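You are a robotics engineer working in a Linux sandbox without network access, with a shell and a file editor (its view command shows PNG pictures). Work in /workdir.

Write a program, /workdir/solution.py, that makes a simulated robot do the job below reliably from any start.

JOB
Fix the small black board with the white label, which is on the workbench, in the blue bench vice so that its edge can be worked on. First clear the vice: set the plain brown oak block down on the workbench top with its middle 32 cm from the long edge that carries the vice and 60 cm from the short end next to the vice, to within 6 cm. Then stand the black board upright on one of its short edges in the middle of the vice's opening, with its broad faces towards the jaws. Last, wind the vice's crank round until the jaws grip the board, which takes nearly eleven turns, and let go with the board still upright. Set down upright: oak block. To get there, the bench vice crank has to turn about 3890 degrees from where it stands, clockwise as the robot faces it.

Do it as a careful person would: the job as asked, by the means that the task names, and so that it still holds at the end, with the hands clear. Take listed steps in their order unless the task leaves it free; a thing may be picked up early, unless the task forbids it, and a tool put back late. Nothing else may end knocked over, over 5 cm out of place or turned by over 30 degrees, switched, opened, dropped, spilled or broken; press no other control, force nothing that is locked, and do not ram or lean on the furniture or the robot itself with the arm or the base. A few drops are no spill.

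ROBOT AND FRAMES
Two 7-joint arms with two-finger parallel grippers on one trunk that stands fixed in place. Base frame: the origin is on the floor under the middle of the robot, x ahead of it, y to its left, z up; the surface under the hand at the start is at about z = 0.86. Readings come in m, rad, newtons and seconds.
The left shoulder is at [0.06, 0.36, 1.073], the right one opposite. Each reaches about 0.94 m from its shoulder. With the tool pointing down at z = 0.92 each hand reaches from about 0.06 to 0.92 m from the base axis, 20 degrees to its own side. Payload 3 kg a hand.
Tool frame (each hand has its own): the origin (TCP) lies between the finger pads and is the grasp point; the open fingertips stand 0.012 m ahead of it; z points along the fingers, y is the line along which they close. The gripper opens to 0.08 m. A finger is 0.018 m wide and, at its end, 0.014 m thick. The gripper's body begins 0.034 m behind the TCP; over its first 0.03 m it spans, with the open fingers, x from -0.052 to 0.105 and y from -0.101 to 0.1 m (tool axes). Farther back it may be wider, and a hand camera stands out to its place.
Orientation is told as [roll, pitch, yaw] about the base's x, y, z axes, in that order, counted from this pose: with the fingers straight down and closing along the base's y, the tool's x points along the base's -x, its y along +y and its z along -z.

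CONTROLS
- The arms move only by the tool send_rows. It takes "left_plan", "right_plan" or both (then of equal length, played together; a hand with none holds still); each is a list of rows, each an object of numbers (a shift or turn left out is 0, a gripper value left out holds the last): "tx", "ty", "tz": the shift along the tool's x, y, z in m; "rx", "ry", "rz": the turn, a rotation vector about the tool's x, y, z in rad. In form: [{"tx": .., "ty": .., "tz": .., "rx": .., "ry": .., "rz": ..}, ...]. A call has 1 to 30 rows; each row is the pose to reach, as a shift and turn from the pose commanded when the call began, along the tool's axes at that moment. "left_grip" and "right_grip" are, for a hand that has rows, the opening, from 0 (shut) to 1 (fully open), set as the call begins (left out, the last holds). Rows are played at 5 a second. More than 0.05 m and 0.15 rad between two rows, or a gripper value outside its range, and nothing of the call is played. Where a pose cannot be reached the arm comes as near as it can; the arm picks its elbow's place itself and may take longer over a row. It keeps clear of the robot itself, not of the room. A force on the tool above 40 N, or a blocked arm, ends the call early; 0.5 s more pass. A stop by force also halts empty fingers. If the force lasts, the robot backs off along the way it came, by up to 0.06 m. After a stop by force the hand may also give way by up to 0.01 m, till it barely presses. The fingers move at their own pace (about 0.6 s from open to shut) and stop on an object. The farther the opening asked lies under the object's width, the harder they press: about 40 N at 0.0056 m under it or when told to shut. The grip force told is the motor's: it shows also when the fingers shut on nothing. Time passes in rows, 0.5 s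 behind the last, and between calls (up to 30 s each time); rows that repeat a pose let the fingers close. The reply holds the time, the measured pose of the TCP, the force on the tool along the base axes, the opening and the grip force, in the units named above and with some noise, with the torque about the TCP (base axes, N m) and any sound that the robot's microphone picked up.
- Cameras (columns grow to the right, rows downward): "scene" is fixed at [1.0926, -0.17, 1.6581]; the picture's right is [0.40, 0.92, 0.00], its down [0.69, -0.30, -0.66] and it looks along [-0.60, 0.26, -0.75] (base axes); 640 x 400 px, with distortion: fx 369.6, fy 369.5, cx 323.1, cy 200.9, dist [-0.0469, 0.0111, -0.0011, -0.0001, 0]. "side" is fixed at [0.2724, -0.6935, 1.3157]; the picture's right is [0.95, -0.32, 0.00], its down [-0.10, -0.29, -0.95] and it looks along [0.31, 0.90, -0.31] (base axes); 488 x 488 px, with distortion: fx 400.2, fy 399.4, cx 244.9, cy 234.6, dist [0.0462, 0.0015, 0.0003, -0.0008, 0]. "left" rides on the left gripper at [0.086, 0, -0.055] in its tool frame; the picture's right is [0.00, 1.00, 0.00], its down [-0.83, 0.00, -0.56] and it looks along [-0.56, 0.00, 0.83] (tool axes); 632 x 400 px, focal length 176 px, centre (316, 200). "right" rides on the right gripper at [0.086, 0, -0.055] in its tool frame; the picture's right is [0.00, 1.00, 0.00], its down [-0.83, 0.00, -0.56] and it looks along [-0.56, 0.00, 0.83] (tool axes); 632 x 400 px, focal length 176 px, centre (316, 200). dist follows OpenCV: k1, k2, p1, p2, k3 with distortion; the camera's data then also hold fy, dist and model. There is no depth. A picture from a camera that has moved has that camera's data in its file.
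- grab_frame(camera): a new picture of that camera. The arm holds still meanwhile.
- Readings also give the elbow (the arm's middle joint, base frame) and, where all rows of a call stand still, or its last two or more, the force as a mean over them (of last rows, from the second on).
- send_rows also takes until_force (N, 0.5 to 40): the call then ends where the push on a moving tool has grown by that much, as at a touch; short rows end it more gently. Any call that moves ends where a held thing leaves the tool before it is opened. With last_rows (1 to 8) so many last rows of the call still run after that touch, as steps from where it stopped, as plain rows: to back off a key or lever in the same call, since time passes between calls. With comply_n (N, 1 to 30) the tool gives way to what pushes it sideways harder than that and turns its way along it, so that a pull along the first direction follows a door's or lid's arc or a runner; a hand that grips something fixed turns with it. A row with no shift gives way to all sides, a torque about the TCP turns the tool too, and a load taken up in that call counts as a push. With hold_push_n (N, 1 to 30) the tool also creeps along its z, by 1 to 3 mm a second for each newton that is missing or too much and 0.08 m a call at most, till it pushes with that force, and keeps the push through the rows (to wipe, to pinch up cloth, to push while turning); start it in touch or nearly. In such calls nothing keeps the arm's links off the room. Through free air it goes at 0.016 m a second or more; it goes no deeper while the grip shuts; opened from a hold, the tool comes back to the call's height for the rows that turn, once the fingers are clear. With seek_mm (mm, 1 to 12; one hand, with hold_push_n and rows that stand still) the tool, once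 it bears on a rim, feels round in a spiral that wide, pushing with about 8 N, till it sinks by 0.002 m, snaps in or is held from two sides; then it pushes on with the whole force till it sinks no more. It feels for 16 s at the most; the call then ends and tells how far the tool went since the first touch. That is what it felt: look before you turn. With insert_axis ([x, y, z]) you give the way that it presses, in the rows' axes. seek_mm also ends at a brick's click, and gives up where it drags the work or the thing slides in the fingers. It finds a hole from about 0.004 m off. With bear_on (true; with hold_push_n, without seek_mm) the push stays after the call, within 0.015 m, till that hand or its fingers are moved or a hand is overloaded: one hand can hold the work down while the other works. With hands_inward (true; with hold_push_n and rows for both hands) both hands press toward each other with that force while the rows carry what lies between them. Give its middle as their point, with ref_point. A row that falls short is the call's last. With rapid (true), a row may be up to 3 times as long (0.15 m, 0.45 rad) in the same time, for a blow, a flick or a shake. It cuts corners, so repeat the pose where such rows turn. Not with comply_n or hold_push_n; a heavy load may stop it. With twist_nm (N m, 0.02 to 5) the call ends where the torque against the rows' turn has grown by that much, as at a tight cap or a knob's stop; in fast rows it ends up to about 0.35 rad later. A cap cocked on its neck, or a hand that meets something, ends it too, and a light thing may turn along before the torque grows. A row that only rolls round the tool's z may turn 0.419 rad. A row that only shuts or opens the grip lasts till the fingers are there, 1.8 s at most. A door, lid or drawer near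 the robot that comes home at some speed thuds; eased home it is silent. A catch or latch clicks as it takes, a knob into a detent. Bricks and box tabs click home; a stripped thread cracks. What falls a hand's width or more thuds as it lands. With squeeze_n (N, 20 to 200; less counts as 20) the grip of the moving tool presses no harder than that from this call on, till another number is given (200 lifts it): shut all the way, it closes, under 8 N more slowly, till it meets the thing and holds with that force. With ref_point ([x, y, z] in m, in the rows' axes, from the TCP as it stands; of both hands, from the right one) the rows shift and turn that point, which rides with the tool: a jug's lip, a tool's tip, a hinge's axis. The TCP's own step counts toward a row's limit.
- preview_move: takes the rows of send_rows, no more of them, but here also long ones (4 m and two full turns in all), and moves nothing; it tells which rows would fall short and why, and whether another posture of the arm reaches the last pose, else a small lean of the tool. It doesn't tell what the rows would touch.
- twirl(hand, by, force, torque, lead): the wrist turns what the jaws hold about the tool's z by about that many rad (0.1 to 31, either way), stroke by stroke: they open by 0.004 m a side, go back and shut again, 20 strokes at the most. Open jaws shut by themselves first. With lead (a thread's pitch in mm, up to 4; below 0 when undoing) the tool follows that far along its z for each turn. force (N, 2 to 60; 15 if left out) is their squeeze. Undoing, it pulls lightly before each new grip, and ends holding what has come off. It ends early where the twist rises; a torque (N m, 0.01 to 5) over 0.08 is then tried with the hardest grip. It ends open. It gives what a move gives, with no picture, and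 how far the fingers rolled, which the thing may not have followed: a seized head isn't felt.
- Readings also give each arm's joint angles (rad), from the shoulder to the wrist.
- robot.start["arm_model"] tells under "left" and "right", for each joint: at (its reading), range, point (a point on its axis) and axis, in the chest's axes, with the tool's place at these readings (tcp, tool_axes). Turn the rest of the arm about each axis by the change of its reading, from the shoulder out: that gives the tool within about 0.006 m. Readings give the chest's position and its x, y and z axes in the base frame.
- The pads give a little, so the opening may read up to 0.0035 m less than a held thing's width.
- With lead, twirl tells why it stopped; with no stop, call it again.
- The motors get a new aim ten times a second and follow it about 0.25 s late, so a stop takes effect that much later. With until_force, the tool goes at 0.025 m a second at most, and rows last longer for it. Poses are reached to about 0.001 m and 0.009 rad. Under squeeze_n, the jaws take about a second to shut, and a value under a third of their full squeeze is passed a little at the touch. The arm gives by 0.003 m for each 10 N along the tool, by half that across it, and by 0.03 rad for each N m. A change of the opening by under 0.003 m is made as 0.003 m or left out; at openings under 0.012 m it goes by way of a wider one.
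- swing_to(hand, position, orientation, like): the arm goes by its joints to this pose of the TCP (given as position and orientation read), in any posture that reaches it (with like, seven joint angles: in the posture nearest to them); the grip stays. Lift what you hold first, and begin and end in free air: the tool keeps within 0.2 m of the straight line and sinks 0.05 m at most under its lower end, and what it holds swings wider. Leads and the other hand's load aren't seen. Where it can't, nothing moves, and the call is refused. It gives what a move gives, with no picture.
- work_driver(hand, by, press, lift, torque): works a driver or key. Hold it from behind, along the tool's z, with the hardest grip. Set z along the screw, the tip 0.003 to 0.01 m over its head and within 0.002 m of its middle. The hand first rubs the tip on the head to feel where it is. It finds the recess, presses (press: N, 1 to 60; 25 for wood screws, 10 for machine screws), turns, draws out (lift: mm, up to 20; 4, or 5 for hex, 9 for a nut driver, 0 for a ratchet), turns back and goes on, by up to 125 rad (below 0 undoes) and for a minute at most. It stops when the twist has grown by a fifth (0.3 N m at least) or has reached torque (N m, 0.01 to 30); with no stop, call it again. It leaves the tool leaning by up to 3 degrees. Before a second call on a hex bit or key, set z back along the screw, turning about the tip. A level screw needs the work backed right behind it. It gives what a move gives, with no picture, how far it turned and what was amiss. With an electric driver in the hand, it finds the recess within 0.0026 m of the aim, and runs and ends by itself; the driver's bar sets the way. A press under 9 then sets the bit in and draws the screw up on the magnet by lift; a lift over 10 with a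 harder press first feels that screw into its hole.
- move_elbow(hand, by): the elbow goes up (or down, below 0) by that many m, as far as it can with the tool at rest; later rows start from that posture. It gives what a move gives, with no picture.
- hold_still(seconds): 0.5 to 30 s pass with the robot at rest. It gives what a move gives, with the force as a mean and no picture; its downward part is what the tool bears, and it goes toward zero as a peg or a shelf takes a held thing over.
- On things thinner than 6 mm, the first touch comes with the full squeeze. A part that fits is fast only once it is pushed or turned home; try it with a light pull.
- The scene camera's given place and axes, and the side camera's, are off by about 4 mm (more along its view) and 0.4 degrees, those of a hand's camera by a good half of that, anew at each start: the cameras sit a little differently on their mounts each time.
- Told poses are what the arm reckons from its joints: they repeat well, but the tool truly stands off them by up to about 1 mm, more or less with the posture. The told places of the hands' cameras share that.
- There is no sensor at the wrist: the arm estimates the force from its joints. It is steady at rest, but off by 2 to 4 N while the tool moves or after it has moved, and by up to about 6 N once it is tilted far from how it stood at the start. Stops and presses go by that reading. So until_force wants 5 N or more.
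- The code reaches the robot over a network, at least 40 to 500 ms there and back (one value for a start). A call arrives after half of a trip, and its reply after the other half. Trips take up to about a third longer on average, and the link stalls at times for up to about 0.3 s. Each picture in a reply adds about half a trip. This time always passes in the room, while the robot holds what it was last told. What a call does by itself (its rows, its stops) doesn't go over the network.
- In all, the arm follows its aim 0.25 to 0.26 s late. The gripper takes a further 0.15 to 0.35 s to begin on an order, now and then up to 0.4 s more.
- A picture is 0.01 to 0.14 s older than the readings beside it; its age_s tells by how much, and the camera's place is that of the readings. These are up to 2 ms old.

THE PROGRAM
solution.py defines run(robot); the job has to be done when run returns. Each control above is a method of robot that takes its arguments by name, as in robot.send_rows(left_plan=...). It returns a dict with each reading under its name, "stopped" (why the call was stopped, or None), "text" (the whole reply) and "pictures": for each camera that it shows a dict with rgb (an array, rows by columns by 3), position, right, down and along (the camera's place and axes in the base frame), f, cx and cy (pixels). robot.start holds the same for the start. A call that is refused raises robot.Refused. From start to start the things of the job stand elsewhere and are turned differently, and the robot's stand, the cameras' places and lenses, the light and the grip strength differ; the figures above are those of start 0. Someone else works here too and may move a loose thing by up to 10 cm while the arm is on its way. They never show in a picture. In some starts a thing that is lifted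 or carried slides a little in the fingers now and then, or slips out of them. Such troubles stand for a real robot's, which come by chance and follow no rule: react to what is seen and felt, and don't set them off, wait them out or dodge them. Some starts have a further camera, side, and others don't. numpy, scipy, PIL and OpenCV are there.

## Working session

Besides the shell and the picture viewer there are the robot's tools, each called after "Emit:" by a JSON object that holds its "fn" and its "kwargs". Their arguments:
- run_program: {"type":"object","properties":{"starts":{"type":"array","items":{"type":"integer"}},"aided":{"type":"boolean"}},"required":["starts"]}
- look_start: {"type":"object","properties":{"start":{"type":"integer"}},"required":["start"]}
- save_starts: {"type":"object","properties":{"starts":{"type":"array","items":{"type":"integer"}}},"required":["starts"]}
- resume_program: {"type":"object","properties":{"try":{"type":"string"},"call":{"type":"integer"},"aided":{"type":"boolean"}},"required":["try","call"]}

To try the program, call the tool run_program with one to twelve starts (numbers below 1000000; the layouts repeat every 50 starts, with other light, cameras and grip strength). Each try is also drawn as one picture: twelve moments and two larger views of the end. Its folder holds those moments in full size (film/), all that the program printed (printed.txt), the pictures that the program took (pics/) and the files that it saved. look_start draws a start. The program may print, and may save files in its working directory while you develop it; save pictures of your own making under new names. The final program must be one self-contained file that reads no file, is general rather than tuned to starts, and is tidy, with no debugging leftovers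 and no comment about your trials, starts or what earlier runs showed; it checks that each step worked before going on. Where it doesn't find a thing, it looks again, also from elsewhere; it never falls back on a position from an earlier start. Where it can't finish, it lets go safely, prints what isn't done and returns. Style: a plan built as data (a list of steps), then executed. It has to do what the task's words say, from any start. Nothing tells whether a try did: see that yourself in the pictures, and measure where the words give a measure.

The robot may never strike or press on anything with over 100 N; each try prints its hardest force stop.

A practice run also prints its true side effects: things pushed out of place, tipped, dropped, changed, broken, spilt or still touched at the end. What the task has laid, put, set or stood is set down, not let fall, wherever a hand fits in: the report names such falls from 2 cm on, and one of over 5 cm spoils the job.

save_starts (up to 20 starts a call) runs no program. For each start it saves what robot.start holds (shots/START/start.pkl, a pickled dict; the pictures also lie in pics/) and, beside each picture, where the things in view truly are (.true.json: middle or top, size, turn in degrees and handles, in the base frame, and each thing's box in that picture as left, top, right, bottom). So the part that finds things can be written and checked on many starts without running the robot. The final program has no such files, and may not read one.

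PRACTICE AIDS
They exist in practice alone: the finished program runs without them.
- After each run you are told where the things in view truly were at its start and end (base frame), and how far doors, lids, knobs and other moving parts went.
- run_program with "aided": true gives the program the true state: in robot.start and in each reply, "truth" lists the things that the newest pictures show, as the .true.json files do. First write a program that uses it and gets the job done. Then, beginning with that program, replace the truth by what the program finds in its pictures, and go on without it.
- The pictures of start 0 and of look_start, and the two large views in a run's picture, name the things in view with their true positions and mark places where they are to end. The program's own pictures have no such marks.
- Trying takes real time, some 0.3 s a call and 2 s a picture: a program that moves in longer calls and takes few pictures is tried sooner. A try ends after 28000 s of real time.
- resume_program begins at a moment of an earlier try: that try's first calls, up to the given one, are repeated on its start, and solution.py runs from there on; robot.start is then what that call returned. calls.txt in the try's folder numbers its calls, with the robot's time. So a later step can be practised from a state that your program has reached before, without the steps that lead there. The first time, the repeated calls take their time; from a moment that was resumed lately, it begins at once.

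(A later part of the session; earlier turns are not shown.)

```bash
cd /workdir && ls dev dev/parts && wc -l dev/parts/*.py dev/hooks.py && cat build.sh && cat dev/ed.py
```

```text
dev:
data.py
e1.py
e2.py
e3.py
e4.py
e5.py
ed.py
hooks.py
lib0.py
off.py
parts
parts_v1
t_cfit.py
t_check.py
t_col.py
t_crank.py
t_find.py
t_ik.py
t_map.py
t_pad.py
t_ph.py
t_pick.py
t_pick2.py
t_pick3.py
t_plan.py
t_slide.py
t_std.py
t_survey.py
t_tint.py
t_vfine.py
t_vfit.py
t_vice.py
truth_sight.py

dev/parts:
10_head.py
20_model.py
30_kin.py
40_robot.py
50_plan.py
55_routes.py
60_view.py
65_sight.py
70_job.py
  135 dev/parts/10_head.py
   75 dev/parts/20_model.py
   68 dev/parts/30_kin.py
   82 dev/parts/40_robot.py
  144 dev/parts/50_plan.py
  117 dev/parts/55_routes.py
  181 dev/parts/60_view.py
  197 dev/parts/65_sight.py
  451 dev/parts/70_job.py
   84 dev/hooks.py
 1534 total
#!/bin/bash
# build.sh final | dev | nocrank
cd /workdir
cat dev/parts/*.py > solution.py
[ "$1" = dev ] && { echo "SKIP_CRANK = False"; cat dev/hooks.py; } >> solution.py
[ "$1" = nocrank ] && { echo "SKIP_CRANK = True"; cat dev/hooks.py; } >> solution.py
python -c "import ast;ast.parse(open('solution.py').read())" && wc -l solution.py
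def sub(path, old, new, count=1):
    s=open(path).read(); assert old in s, (path, old[:60]); open(path,'w').write(s.replace(old,new,count))
def between(path, a, b, new):
    s=open(path).read(); i=s.index(a); j=s.index(b,i) if b else len(s); open(path,'w').write(s[:i]+new+s[j:])
H,M,N,R,P,K,V,S,J=['/workdir/dev/parts/'+n for n in ('10_head.py','20_model.py','30_kin.py','40_robot.py','50_plan.py','55_routes.py','60_view.py','65_sight.py','70_job.py')]
HK='/workdir/dev/hooks.py'
```

```bash
cd /workdir && for f in dev/parts/0*.py dev/parts/1*.py dev/parts/2*.py dev/parts/3*.py; do echo "#### $f"; cat $f; done
```

```text
#### dev/parts/0*.py
#### dev/parts/10_head.py
"""Clear a bench vice, stand the black board in it and wind it shut.

Poses are 4 x 4 matrices in the robot's base frame, lengths are metres and angles radians.
The vice's frame lies on the bench top under the middle of the open jaws: x runs along the
screw away from the crank and z points up. The frame of a loose thing lies in its middle,
with x along its length.
"""
import heapq
from collections import defaultdict, namedtuple
from contextlib import suppress
from itertools import count, product

import cv2
import numpy as np
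from scipy import ndimage
from scipy.spatial.transform import Rotation

DEG = np.pi / 180
X, Y, Z = np.eye(3)
HANDS = ("left", "right")


class Trouble(Exception):
    """A step did not go as planned; the message says what was seen or felt."""


# ---------------------------------------------------------------- geometry

def shift(x=0.0, y=0.0, z=0.0):
    pose = np.eye(4)
    pose[:3, 3] = x, y, z
    return pose


def turn(axis, angle=1.0):
    pose = np.eye(4)
    pose[:3, :3] = Rotation.from_rotvec(np.multiply(axis, angle)).as_matrix()
    return pose


def lean(tilt):
    """The tool with its camera towards -x and its fingers down, leaning towards +x by tilt."""
    return turn(Y, np.pi - tilt)


def inverse(pose):
    return np.linalg.inv(pose)


def apply(pose, points):
    """Points (n, 3) carried by one pose, or by each of a stack of poses."""
    return np.asarray(points) @ np.swapaxes(pose[..., :3, :3], -1, -2) + pose[..., None, :3, 3]


def place(pose):
    return pose[..., :3, 3]


def heading(direction):
    return np.arctan2(direction[1], direction[0])


def wrap(angle):
    return (angle + np.pi) % (2 * np.pi) - np.pi


def tool_angles(pose):
    """The tool's roll, pitch and yaw as the robot tells them."""
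    return Rotation.from_matrix((pose @ lean(0))[:3, :3]).as_euler("xyz")


def tool_pose(position, angles):
    return shift(*position) @ turn(Rotation.from_euler("xyz", angles).as_rotvec()) @ lean(0)


def rotation_vector(pose):
    return Rotation.from_matrix(pose[..., :3, :3]).as_rotvec()


def apart(a, b):
    """Distance and angle between two poses, or between two stacks of poses."""
    return np.linalg.norm(place(a) - place(b), axis=-1), np.linalg.norm(rotation_vector(inverse(a) @ b), axis=-1)


def blend(a, b, number):
    """So many poses on the straight way from a (left out) to b."""
    twist = rotation_vector(inverse(a) @ b)
    poses = np.array([a] * number)
    for pose, part in zip(poses, np.arange(1, number + 1) / number):
        pose[..., :3, :3] = a[..., :3, :3] @ Rotation.from_rotvec(part * twist).as_matrix()
        pose[..., :3, 3] += part * (place(b) - place(a))
    return poses


def densify(keys, step, twist):
    """The way through the key poses, without the first, in steps no longer than given."""
    legs = []
    for a, b in zip(keys, keys[1:]):
        distance, angle = apart(a, b)
        legs.append(blend(a, b, int(max(1, np.ceil(distance / step), np.ceil(angle / twist)))))
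    return np.concatenate(legs)


def grid(*axes):
    return np.array(list(product(*axes)), float)


def ball_gaps(centres, radii, other_centres, other_radii):
    """The least gap between two sets of balls, for each of a stack of such sets."""
    distances = np.linalg.norm(centres[:, :, None] - other_centres[:, None], axis=-1)
    return (distances - radii[:, None] - other_radii).min((1, 2))


class Box(namedtuple("Box", "pose half")):
    """A box given by the pose of its middle and its half sizes."""

    @classmethod
    def spanning(cls, x, y, z):
        low, high = np.transpose([x, y, z])
        return cls(shift(*(low + high) / 2), (high - low) / 2)

    def at(self, pose):
        return self._replace(pose=pose @ self.pose)

    def grown(self, margin):
        return self._replace(half=self.half + margin)

    def corners(self):
        return apply(self.pose, grid(*[(-1, 1)] * 3) * self.half)

    def distance(self, points):
        beyond = np.abs((points - place(self.pose)) @ self.pose[:3, :3]) - self.half
        return np.linalg.norm(np.maximum(beyond, 0), axis=-1) + np.minimum(beyond.max(-1), 0)


#### dev/parts/20_model.py
# ---------------------------------------------------------------- the job's figures

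OAK_FROM_EDGE, OAK_FROM_END, OAK_TOLERANCE = 0.32, 0.60, 0.045
WIND_ANGLE, TIGHTENING_FORCE = 3890 * DEG, 23.0
MOST_ATTEMPTS = 12

# ---------------------------------------------------------------- the things

BENCH_HEIGHT, BENCH_DEPTH, CLUTTER_HEIGHT = 0.86, 0.62, 0.06
BOARD = Box(np.eye(4), np.array([0.050, 0.035, 0.008]))
OAK = Box(np.eye(4), np.array([0.050, 0.0225, 0.030]))
THINGS = {"oak block": OAK, "black board": BOARD}
LOAD_RADIUS = 0.077

# The half turns that leave a box looking the same, and its ways to rest: on its base, its end and its side.
SYMMETRIES = [np.eye(4), turn(Z, np.pi), turn(X, np.pi), turn(Y, np.pi)]
LIES = [np.eye(4), turn(Y, -90 * DEG), turn(X, 90 * DEG)]

VICE = {
    "foot": Box.spanning((-0.040, 0.135), (-0.079, 0.079), (0.0, 0.012)),
    "body": Box.spanning((-0.021, 0.129), (-0.034, 0.034), (0.012, 0.064)),
    "fixed jaw": Box.spanning((0.046, 0.072), (-0.058, 0.058), (0.069, 0.120)),
    "fixed liner": Box.spanning((0.0405, 0.046), (-0.058, 0.058), (0.080, 0.120)),
    "anvil": Box.spanning((0.074, 0.120), (-0.028, 0.028), (0.065, 0.105)),
    "moving jaw": Box.spanning((-0.073, -0.045), (-0.057, 0.057), (0.074, 0.120)),
    "moving liner": Box.spanning((-0.045, -0.0405), (-0.058, 0.058), (0.080, 0.120)),
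    "nut": Box.spanning((-0.078, -0.045), (-0.031, 0.031), (0.020, 0.070)),
    "slide": Box.spanning((-0.112, 0.041), (-0.024, 0.024), (0.055, 0.070)),
    "end plate": Box.spanning((-0.128, -0.112), (-0.029, 0.029), (0.014, 0.072)),
}
BLUE_PARTS = ("foot", "fixed jaw", "anvil", "moving jaw", "end plate")
MOVING_PARTS = ("moving jaw", "moving liner", "nut")
SUPPORTS = ("bench", "slide", "body")
SLIDE_TOP, JAW_TOP, SCREW_LEAD = 0.070, 0.120, 0.006

# The crank's frame lies on the screw's axis, under the middle of the open jaws, and turns with it.
CRANK_HEIGHT, CRANK_RADIUS, CRANK_GRIP_X, HANDLE_WIDTH = 0.040, 0.070, -0.191, 0.020
CRANK = {
    "crank bar": Box.spanning((-0.148, -0.141), (-0.080, 0.009), (-0.006, 0.006)),
    "crank handle": Box.spanning((-0.214, -0.150), (-0.080, -0.060), (-0.010, 0.010)),
}
CRANK_SWEEP = Box.spanning((-0.156, -0.131), (-0.082, 0.082), (-0.042, 0.122))

# Places on the bench, counted from its long edge and from its short end.
SEARCH_PLACES = [(0.29, 0.43), (0.32, 0.18), (0.29, 0.65), (0.10, 0.48), (0.07, 0.10)]
WORK_PLACES = grid(np.arange(0.11, 0.45, 0.045), np.arange(0.08, 0.64, 0.05))

# ---------------------------------------------------------------- the robot

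FULL_OPENING, SLIDE_OPENING, CRANK_OPENING = 0.08, 0.032, 0.036
ROWS_PER_CALL, ROW_TURN, TOUCH_FORCE = 24, 0.13, 6.0
AMPLE_GAP, LEAST_GAP = 0.03, 0.006
HOME = np.array([0.0, -0.3, 0.0, 2.1, 0.0, 1.3, 0.0])
PARKED = np.array([-1.1, -0.3, 0.0, 2.1, 0.0, 1.3, -0.8])
PEDESTAL = Box.spanning((-0.20, 0.17), (-0.50, 0.50), (0.0, 0.745))
BASE_BALLS, INNER_BALLS = 5, 10

# In the tool's frame: the camera and a line of sight clear of the fingers, the hand's body, the
# open pads, and balls (x, y, z, radius) that cover the hand, its camera and the last link.
HAND_CAMERA, CLEAR_SIGHT = np.array([0.086, 0, -0.055]), np.array([-0.407, 0, 0.914])
PALM = Box.spanning((-0.05, 0.03), (-0.11, 0.11), (-0.10, -0.034))
PADS = [Box.spanning(x, sorted(np.multiply(side, y)), z) for side in (-1, 1)
        for x, y, z in (((-0.009, 0.0075), (0.040, 0.0497), (-0.0046, 0.0109)),
                        ((-0.0025, 0.0035), (0.0377, 0.040), (0.001, 0.008)))]
HAND_BALLS = np.array(
    [(0, y, z, r) for y in (-0.08, -0.04, 0, 0.04, 0.08) for z, r in ((-0.056, 0.026), (-0.098, 0.032))]
    + [(-0.036, y, -0.064, 0.023) for y in (-0.012, 0.012)]
    + [(0.094, y, -0.068, 0.021) for y in (-0.010, 0.010)]
    + [(0.055, 0, -0.086, 0.014), (0, 0, -0.145, 0.05), (0, 0, -0.2, 0.052), (0, 0, -0.245, 0.05)]
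    + [(0, y, -0.128, 0.034) for y in (-0.065, 0.065)])

# How well an outline has to fit a picture, and what its hidden part counts for.
SURE_FIT, FAIR_FIT, LEAST_FIT, HIDDEN_FIT = 0.62, 0.48, 0.4, 0.3


#### dev/parts/30_kin.py
# ---------------------------------------------------------------- kinematics and clearance

class Chain:
    """One arm's kinematics, worked for many postures (n, 7) at once."""

    def __init__(self, model, chest, side):
        self.side = side
        self.zero = np.array(model["at"])
        self.low, self.high = np.array(model["range"]).T
        self.low[[3, 5]] = 0.55, 0.0  # the elbow and the wrist never quite straighten
        self.points = apply(chest, model["point"])
        self.axes = np.array(model["axis"]) @ chest[:3, :3].T
        self.axes /= np.linalg.norm(self.axes, axis=1, keepdims=True)
        self.skews = np.cross(np.eye(3), self.axes[:, None])
        tool_axes = Rotation.from_matrix(np.transpose(model["tool_axes"]))
        self.tool = chest @ shift(*model["tcp"]) @ turn(tool_axes.as_rotvec())

    def forward(self, joints):
        """The tool's poses, and a point on each joint's axis with that axis."""
        link = np.tile(np.eye(4), (len(joints), 1, 1))
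        points, axes = [], []
        for point, axis, skew, angle in zip(self.points, self.axes, self.skews, (joints - self.zero).T):
            points.append(link[:, :3, :3] @ point + place(link))
            axes.append(link[:, :3, :3] @ axis)
            sine, cosine = np.sin(angle)[:, None, None], np.cos(angle)[:, None, None]
            link[:, :3, :3] = link[:, :3, :3] @ (np.eye(3) + sine * skew + (1 - cosine) * (skew @ skew))
            link[:, :3, 3] = points[-1] - link[:, :3, :3] @ point
        return link @ self.tool, np.stack(points, 1), np.stack(axes, 1)

    def solve(self, goals, joints, rounds, margin=0.0):
        """Least joint motion towards the goal poses; gives the postures and what they fall short by."""
        for left in range(rounds, -1, -1):
            tool, points, axes = self.forward(joints)
            twist = rotation_vector(goals[:, :3, :3] @ tool[:, :3, :3].transpose(0, 2, 1))
            error = np.hstack([place(goals) - place(tool), 0.3 * twist])
            if not left:
                return joints, np.linalg.norm(error, axis=1)
            effect = np.concatenate([np.cross(axes, place(tool)[:, None] - points), 0.3 * axes], 2)
            normal = effect.transpose(0, 2, 1) @ effect + 1e-4 * np.eye(6)
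            change = (effect @ np.linalg.solve(normal, error[..., None]))[..., 0]
            change /= np.maximum(1, np.abs(change).max(1, keepdims=True) / 0.5)
            joints = np.clip(joints + change, self.low + margin, self.high - margin)

    def seeds(self, goals):
        """Elbow-up postures (n, k, 7) to solve from, with the elbow and the wrist turned variously."""
        offset = place(goals) - self.points[0]
        bearing = np.arctan2(offset[:, 1], offset[:, 0]) * self.axes[0, 2]
        postures = np.array([(-swivel, 0.5, 1.2 * swivel, 1.7, 0, 1.2, roll)
                             for swivel in (-0.6, 0, 0.6) for roll in (-2.6, -0.8, 1.0)])
        return postures + bearing[:, None, None] * np.eye(7)[0]

    def balls(self, joints):
        """Centres (n, k, 3) and radii (k) of balls that cover the hand and forearm, then the upper arm."""
        tool, points, axes = self.forward(joints)
        shoulder, elbow, wrist = points[:, 0], points[:, 3], points[:, 5]
        back = axes[:, 4] * np.sign(((elbow - wrist) * axes[:, 4]).sum(1, keepdims=True))
        strut = -self.side * axes[:, 5]
        forearm = [(0, 0.082, 0.052), (0, 0.03, 0.055), (0, -0.015, 0.055), (0.07, 0.09, 0.035),
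                   (0.14, 0.075, 0.04), (0.2, 0.02, 0.06), (0.28, 0, 0.062), (0.36, 0, 0.065)]
        parts = [(wrist + along * back + aside * strut, radius) for along, aside, radius in forearm]
        parts += [(elbow + aside * axes[:, 3], 0.068) for aside in (-0.05, 0.05)]
        parts += [((shoulder + points[:, 2]) / 2, 0.07)]
        parts += [(shoulder + aside * axes[:, 1], 0.07) for aside in (-0.06, 0.06)]
        parts += [(shoulder - depth * Z, 0.075) for depth in (0.1, 0.2, 0.28)]
        centres = np.concatenate([apply(tool, HAND_BALLS[:, :3]), np.stack([c for c, _ in parts], 1)], 1)
        return centres, np.append(HAND_BALLS[:, 3], [radius for _, radius in parts])

cat: 'dev/parts/0*.py': No such file or directory
```

```bash
cd /workdir && for f in dev/parts/4*.py dev/parts/5*.py; do echo "#### $f"; cat $f; done
```

```text
#### dev/parts/40_robot.py


# ---------------------------------------------------------------- the arms

class Arm:
    """One arm's readings and motions. Both arms share one dict of the newest readings."""

    def __init__(self, robot, readings, name):
        self.robot, self.readings, self.name = robot, readings, name
        chest_axes = Rotation.from_matrix(np.transpose(readings["chest axes"]))
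        chest = shift(*readings["chest position"]) @ turn(chest_axes.as_rotvec())
        self.chain = Chain(readings["arm_model"][name], chest, 1 if name == "left" else -1)
        self.aim = self.pose

    def read(self, key):
        return np.array(self.readings[f"{self.name}_{key}"])

    @property
    def pose(self):
        return tool_pose(self.read("position"), self.read("orientation"))

    @property
    def joints(self):
        return self.read("joint angles")

    @property
    def opening(self):
        return float(self.read("grip_width"))

    def boxes(self):
        """Boxes round what the hand's camera sees of the hand."""
        inner, outer = self.opening / 2 - 0.003, self.opening / 2 + 0.022
        fingers = [Box.spanning((-0.013, 0.013), span, (-0.04, 0.013)) for span in ((inner, outer), (-outer, -inner))]
        return [box.at(self.pose) for box in (PALM, *fingers)]

    def call(self, control, **arguments):
        reply = getattr(self.robot, control)(**arguments)
        self.readings.update(reply)
        return reply

    def play(self, poses, opening=None, **options):
        """Pass through the poses, one a row. Gives the reason for an early stop, else None."""
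        if opening is not None:
            options[f"{self.name}_grip"] = opening / FULL_OPENING
        for first in range(0, len(poses), ROWS_PER_CALL):
            part = np.array(poses[first:first + ROWS_PER_CALL])
            steps = inverse(self.aim) @ part
            rows = [dict(zip(("tx", "ty", "tz", "rx", "ry", "rz"), row))
                    for row in np.hstack([place(steps), rotation_vector(steps)]).tolist()]
            stopped = self.call("send_rows", **{f"{self.name}_plan": rows}, **options)["stopped"]
            self.aim = self.pose if stopped else part[-1]
            if stopped:
                return stopped
        return None

    def move(self, *keys, step=0.03, **options):
        """Go in straight lines through the key poses, and insist on arriving."""
        stopped = self.play(densify([self.aim, *keys], step, ROW_TURN), **options)
        if not stopped and apart(self.pose, self.aim)[0] > 0.0015:
            self.aim = self.pose
            stopped = self.play(densify([self.aim, keys[-1]], step, ROW_TURN))
        distance, angle = apart(self.pose, keys[-1])
        if stopped or distance > 0.005 or angle > 0.05:
            self.aim = self.pose
            raise Trouble(f"the {self.name} arm ended {distance * 1000:.0f} mm short ({stopped or 'no stop'})")

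    def touch(self, goal, force=TOUCH_FORCE, step=0.003):
        """Creep towards the goal pose; tells whether the tool met something on the way."""
        return self.play(densify([self.aim, goal], step, ROW_TURN), until_force=force) is not None

    def grip(self, opening, **options):
        self.play([self.aim] * 4, opening, **options)

    def swing(self, posture, goal):
        try:
            stopped = self.call("swing_to", hand=self.name, position=place(goal).tolist(),
                                orientation=tool_angles(goal).tolist(), like=posture.tolist())["stopped"]
        except self.robot.Refused as refusal:
            stopped = str(refusal)
        self.aim = self.pose
        if stopped:
            raise Trouble(f"the {self.name} arm could not swing over ({stopped})")
#### dev/parts/50_plan.py


# ---------------------------------------------------------------- choosing arm, posture and route

Choice = namedtuple("Choice", "keys detail cost", defaults=(None, 0.0))
Route = namedtuple("Route", "arm posture keys detail score")


def finger_balls(opening):
    return np.array([(0, side * (opening / 2 + out), z, radius) for side in (-1, 1)
                     for out, z, radius in ((0.007, 0.003, 0.010), (0.012, -0.018, 0.012))])


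class Planner:
    """Knows what stands in the room, and picks routes that suit the joints and keep clear."""

    def __init__(self, arms):
        self.arms = arms
        self.boxes = {"pedestal": PEDESTAL}
        self.tickets = count()

    def other(self, arm):
        return self.arms[arm is self.arms[0]]

    def clearance(self, arm, joints, other_joints, tips, ignore=()):
        """The least gap at each posture. Tips are balls in the tool's frame that may touch the work."""
        centres, radii = arm.chain.balls(joints)
        moving, base = slice(0, -BASE_BALLS), slice(-BASE_BALLS, None)
        other_centres, other_radii = self.other(arm).chain.balls(other_joints[None])
        gaps = [ball_gaps(centres[:, moving], radii[moving], other_centres, other_radii),
                ball_gaps(centres[:, :-INNER_BALLS], radii[:-INNER_BALLS], centres[:, base], radii[base])]
        tip_centres = apply(arm.chain.forward(joints)[0], tips[:, :3])
        for name, box in self.boxes.items():
            if name not in ignore:
                gaps.append((box.distance(centres[:, moving]) - radii[moving]).min(1))
                tip_gaps = (box.distance(tip_centres) - tips[:, 3]).min(1)
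                gaps.append(np.where(tip_gaps > 0.002, np.inf, tip_gaps) if name in SUPPORTS else tip_gaps)
        return np.min(gaps, 0)

    def routes(self, choices, tips, ignore=(), floor=-np.inf):
        """Clear ways for an arm to follow the key poses of one of the choices, the best first."""
        if not choices:
            return
        keys = np.array([choice.keys for choice in choices]).swapaxes(0, 1)
        paths = [keys[:1]]
        for starts, ends in zip(keys, keys[1:]):
            distance, angle = apart(starts, ends)
            paths.append(blend(starts, ends, round(max(1, distance.max() / 0.04, angle.max() / 0.2))))
        queue = [(choices[owner].cost - score, False, next(self.tickets), arm, track, choices[owner])
                 for arm in self.arms for owner, track, score in zip(*self.track(arm, np.concatenate(paths)))]
        heapq.heapify(queue)
        while queue and -queue[0][0] > floor:
            cost, checked, ticket, arm, track, choice = heapq.heappop(queue)
            if checked:
                yield Route(arm, track[0], choice.keys, choice.detail, -cost)
            elif (gap := self.clearance(arm, track, PARKED, tips, ignore).min()) > LEAST_GAP:
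                heapq.heappush(queue, (cost + 20 * max(0, AMPLE_GAP - gap), True, ticket, arm, track, choice))

    def best_route(self, *arguments, **options):
        return next(self.routes(*arguments, **options), None)

    @staticmethod
    def track(arm, paths):
        """Follows paths (steps, n, 4, 4) from several postures; scores those that get through."""
        chain = arm.chain
        seeds = np.concatenate([chain.seeds(paths[0]), np.tile(arm.joints, (paths.shape[1], 1, 1))], 1)
        owners = np.repeat(np.arange(len(seeds)), seeds.shape[1])
        joints, miss = chain.solve(paths[0, owners], seeds.reshape(-1, 7), 25, 0.2)
        tracks = joints[:, None]
        for goals in paths[1:]:
            owners, tracks = owners[miss < 0.001], tracks[miss < 0.001]
            if not len(owners):
                return owners, tracks, np.zeros(0)
            joints, miss = chain.solve(goals[owners], tracks[:, -1], 3)
            tracks = np.concatenate([tracks, joints[:, None]], 1)
        margin = np.minimum(tracks - chain.low, chain.high - tracks).min((1, 2))
        stride = np.abs(np.diff(tracks, axis=1)).max((1, 2))
        oddness = np.abs(tracks - HOME)[..., [2, 4]].max(1).sum(1)
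        scores = 1.5 * np.minimum(margin, 0.35) - np.maximum(stride, 0.25) - 0.06 * oddness
        scores -= 0.03 * np.abs(tracks[:, 0] - arm.joints).max(1)
        good = (miss < 0.001) & (margin > 0.06) & (stride < 0.6)
        return owners[good], tracks[good], scores[good]

    def way(self, arm, goal):
        """Postures to swing through on the way to the goal posture."""
        start = arm.joints
        spread = np.random.default_rng(0).normal(size=(300, 7)) * np.linspace(0, 0.9, 300)[:, None]
        vias = np.clip((start + goal) / 2 + spread, arm.chain.low + 0.1, arm.chain.high - 0.1)
        lengths = np.linalg.norm(vias - start, axis=1) + np.linalg.norm(vias - goal, axis=1)
        part = np.linspace(0, 1, 15)[:, None]
        tips = finger_balls(FULL_OPENING)
        for via in vias[np.argsort(lengths)]:
            track = np.vstack([start + part * (via - start), via + part * (goal - via)])
            gaps = self.clearance(arm, track, self.other(arm).joints, tips)
            from_ends = np.minimum(np.abs(track - start).max(1), np.abs(track - goal).max(1))
            if (gaps > np.minimum(min(gaps[0], gaps[-1]) - 0.003 + 0.08 * from_ends, 0.05)).all():
                corners = [start, goal] if np.allclose(via, (start + goal) / 2) else [start, via, goal]
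                return [posture for a, b in zip(corners, corners[1:])
                        for posture in np.linspace(a, b, 2 + int(np.abs((b - a)[:6]).max() / 0.9))[1:]]
        raise Trouble(f"no clear way was found for the {arm.name} arm")

    def is_hemmed_in(self, arm):
        tips = apply(arm.pose, finger_balls(FULL_OPENING)[:, :3])
        return min(box.distance(tips).min() for box in self.boxes.values()) < 0.04

    def free_radius(self, points, ignore):
        """How far points just over the bench are from all that stands on it."""
        return np.min([box.distance(points) for name, box in self.boxes.items() if name not in ("bench", *ignore)], 0)

    def room_for(self, box, ignore):
        outline = grid((-1, -0.5, 0, 0.5, 1), (-1, 0, 1), (-0.8,)) * box.half
        return self.free_radius(apply(box.pose, outline), ignore).min()

    def detours(self, start, goal, spots, ignore):
        """Points to pass through between two others, with both legs' lengths and the free radii along them."""
        vias, ends = np.vstack([(start + goal) / 2, spots]), np.array([start, goal])[:, None]
        legs = ends[:, None] + np.linspace(0, 1, 20)[:, None] * (vias - ends)[:, :, None]
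        lengths = np.linalg.norm(vias - ends, axis=-1) + 0.005 * (np.arange(len(vias)) > 0)
        return vias, lengths, self.free_radius(legs, ignore)

    def slides(self, start, spots, ignore):
        """Those spots to which the board can be slid, each with a point to pass through and the way's length."""
        wanted = np.linalg.norm(BOARD.half) + 0.012
        least = min(wanted, self.free_radius(start[None], ignore)[0] - 0.001)
        spots = spots[self.free_radius(spots, ignore) > wanted]
        for goal in spots:
            vias, lengths, radii = self.detours(start, goal, spots, ignore)
            free = (radii[0].min(1) > least) & (radii[1].min(1) > wanted - 0.004)
            if free.any():
                lengths = np.where(free, lengths.sum(0), np.inf)
                yield vias[lengths.argmin()], goal, lengths.min()

    def load_way(self, start, goal, spots, ignore):
        """Points for a load's middle: round other things where it can be, and as low as is clear of them."""
        start, goal = (np.array([*end[:2], spots[0, 2]]) for end in (start, goal))
        vias, lengths, radii = self.detours(start, goal, spots, ignore)
        best = (lengths * (1 + 3 * (radii < LOAD_RADIUS).mean(-1))).sum(0).argmin()
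        marks = np.cumsum([0, *lengths[:, best] + 1e-6])
        points = np.transpose([np.interp(np.linspace(0, marks[-1], 10), marks, values)
                               for values in np.transpose([start, vias[best], goal])])
        points[:, 2] = BENCH_HEIGHT
        heights = np.arange(LOAD_RADIUS, 0.3, 0.004)
        blocked = self.free_radius(points[:, None] + heights[:, None] * Z, ignore) < LOAD_RADIUS
        return points + ndimage.maximum_filter1d((blocked * heights).max(1, initial=LOAD_RADIUS), 3)[:, None] * Z
#### dev/parts/55_routes.py


# ---------------------------------------------------------------- key poses of the motions

Carry = namedtuple("Carry", "hold goal way spin")


def up(pose, height):
    return shift(z=height) @ pose


def back(pose, distance):
    return pose @ shift(z=-distance)


def level(position, yaw):
    return shift(*position) @ turn(Z, yaw)


def placed(positions, turns):
    """All the poses that have one of the positions and one of the turns."""
    poses = np.repeat(np.array(turns)[:, None], len(positions), 1)
    poses[..., :3, 3] = positions
    return poses.reshape(-1, 4, 4)


def level_poses(positions, yaws):
    return placed(positions, [turn(Z, yaw) for yaw in yaws])


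def yaw_of(pose):
    return heading(pose[:3, 0])


def above(pose, distance):
    """The tool raised as straight as its open fingers let it, with a thing between them."""
    rise = pose[2, :3] * (1, 0, 1)
    return pose @ shift(*distance * rise / np.linalg.norm(rise))


def standing(vice):
    """The board upright in the middle of the open jaws."""
    return vice @ shift(z=SLIDE_TOP + BOARD.half[0]) @ LIES[1]


def middle_holds():
    """The tool in the oak block's frame, across its width from above."""
    return [end @ shift(z=0.008) @ lean(tilt) for end in SYMMETRIES[:2] for tilt in np.radians([-20, 0, 15, 30])]


def end_holds(box, rolls, tilts, flips=(0, 180)):
    """The tool in a box's frame, near either end: across its y or, rolled, across its z, leaning over that end."""
    holds = []
    for end, roll, tilt, flip in product(SYMMETRIES[:2], rolls, tilts, flips):
        side = max(box.half[1 if roll % 180 else 2] - 0.02, 0.008) if tilt < 60 else 0
        holds.append(end @ turn(X, roll * DEG) @ shift(box.half[0] - 0.015, 0, side)
                     @ lean(-tilt * DEG) @ turn(Z, flip * DEG))
    return holds


def carry_keys(start, hold, goal, way, spin):
    """Stand off, grasp, lift, follow the way while turning the load, set it down and draw away."""
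    grasp, rest = start @ hold, goal @ hold
    first, last = tool_angles(grasp), tool_angles(rest)
    change = np.append((last - first)[:2], spin + wrap(last[2] - first[2] - spin))
    tools = [tool_pose(point, first + part * change) @ shift(*-place(inverse(hold)))
             for point, part in zip(way[1:-1], np.linspace(0, 1, len(way) - 1)[1:])]
    lifted, over = up(grasp, way[0, 2] - start[2, 3]), up(rest, way[-1, 2] - goal[2, 3])
    return [above(grasp, 0.075), grasp, lifted, *tools, over, rest, above(back(rest, 0.035), 0.07)]


def carries(starts, holds, goals, way, cost=lambda goal: 0.0):
    """Choices for taking a thing along a way, with the hand pointing more or less down at both ends."""
    options = []
    for start, hold, (goal, extra) in product(starts, holds, zip(goals, map(cost, goals))):
        slants = np.arccos(np.clip([-(pose @ hold)[2, 2] for pose in (start, goal)], -1, 1))
        if slants.max() < 62 * DEG and abs((goal @ hold)[2, 1]) < 0.3:
            spin = wrap(tool_angles(goal @ hold)[2] - tool_angles(start @ hold)[2])
            for spin in [spin, spin - np.copysign(2 * np.pi, spin)][:1 + (abs(spin) > 100 * DEG)]:
                carry = Carry(hold, goal, way, spin)
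                options.append(Choice(carry_keys(start, *carry), carry, extra + 0.04 * (slants.sum() + abs(spin))))
    return options


def slide_keys(stations, facing, tilt, short):
    """Stand off, set the fingertips on the board, take it through the stations and lift off."""
    tip = 0.012 * np.cos(tilt) + 0.009 * abs(np.sin(tilt))
    hold = turn(Z, facing) @ shift(-short * np.sign(tilt), 0, BOARD.half[2] + tip) @ lean(tilt)
    keys = [station @ hold for station in stations]
    return [back(keys[0], 0.07), *keys, up(keys[-1], 0.10)]


def crank_pose(vice, phase):
    """The crank's frame; the phase grows clockwise as the robot sees it."""
    return vice @ shift(z=CRANK_HEIGHT) @ turn(X, phase)


def on_handle(vice, phase, roll, tilt, flip):
    """The tool across the crank's handle, rolled about the handle by an angle counted like the phase."""
    return crank_pose(vice, phase) @ shift(CRANK_GRIP_X, -CRANK_RADIUS) @ turn(X, roll - phase) @ lean(tilt) @ turn(Z, flip)


def crank_keys(vice, phase, span, roll, tilt, flip):
    """Stand off, then one turn in strokes; the hand rolls with the handle and back between strokes."""
    keys = [on_handle(vice, phase + (stroke + part) * span, roll + part * span, tilt, flip)
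            for stroke in range(round(2 * np.pi / span)) for part in (0, 0.5, 1)]
    return [back(keys[0], 0.06), *keys]


def view_keys(point, distance, facing, tilt):
    """The tool placed so that its camera has the point in the clear upper middle of its picture."""
    tool = level(point, facing) @ lean(tilt)
    return [tool @ shift(*-(HAND_CAMERA + distance * CLEAR_SIGHT))] * 2


def choices(build, *ranges, cost=lambda *detail: 0.0):
    return [Choice(build(*detail), detail, cost(*detail)) for detail in product(*ranges)]
```

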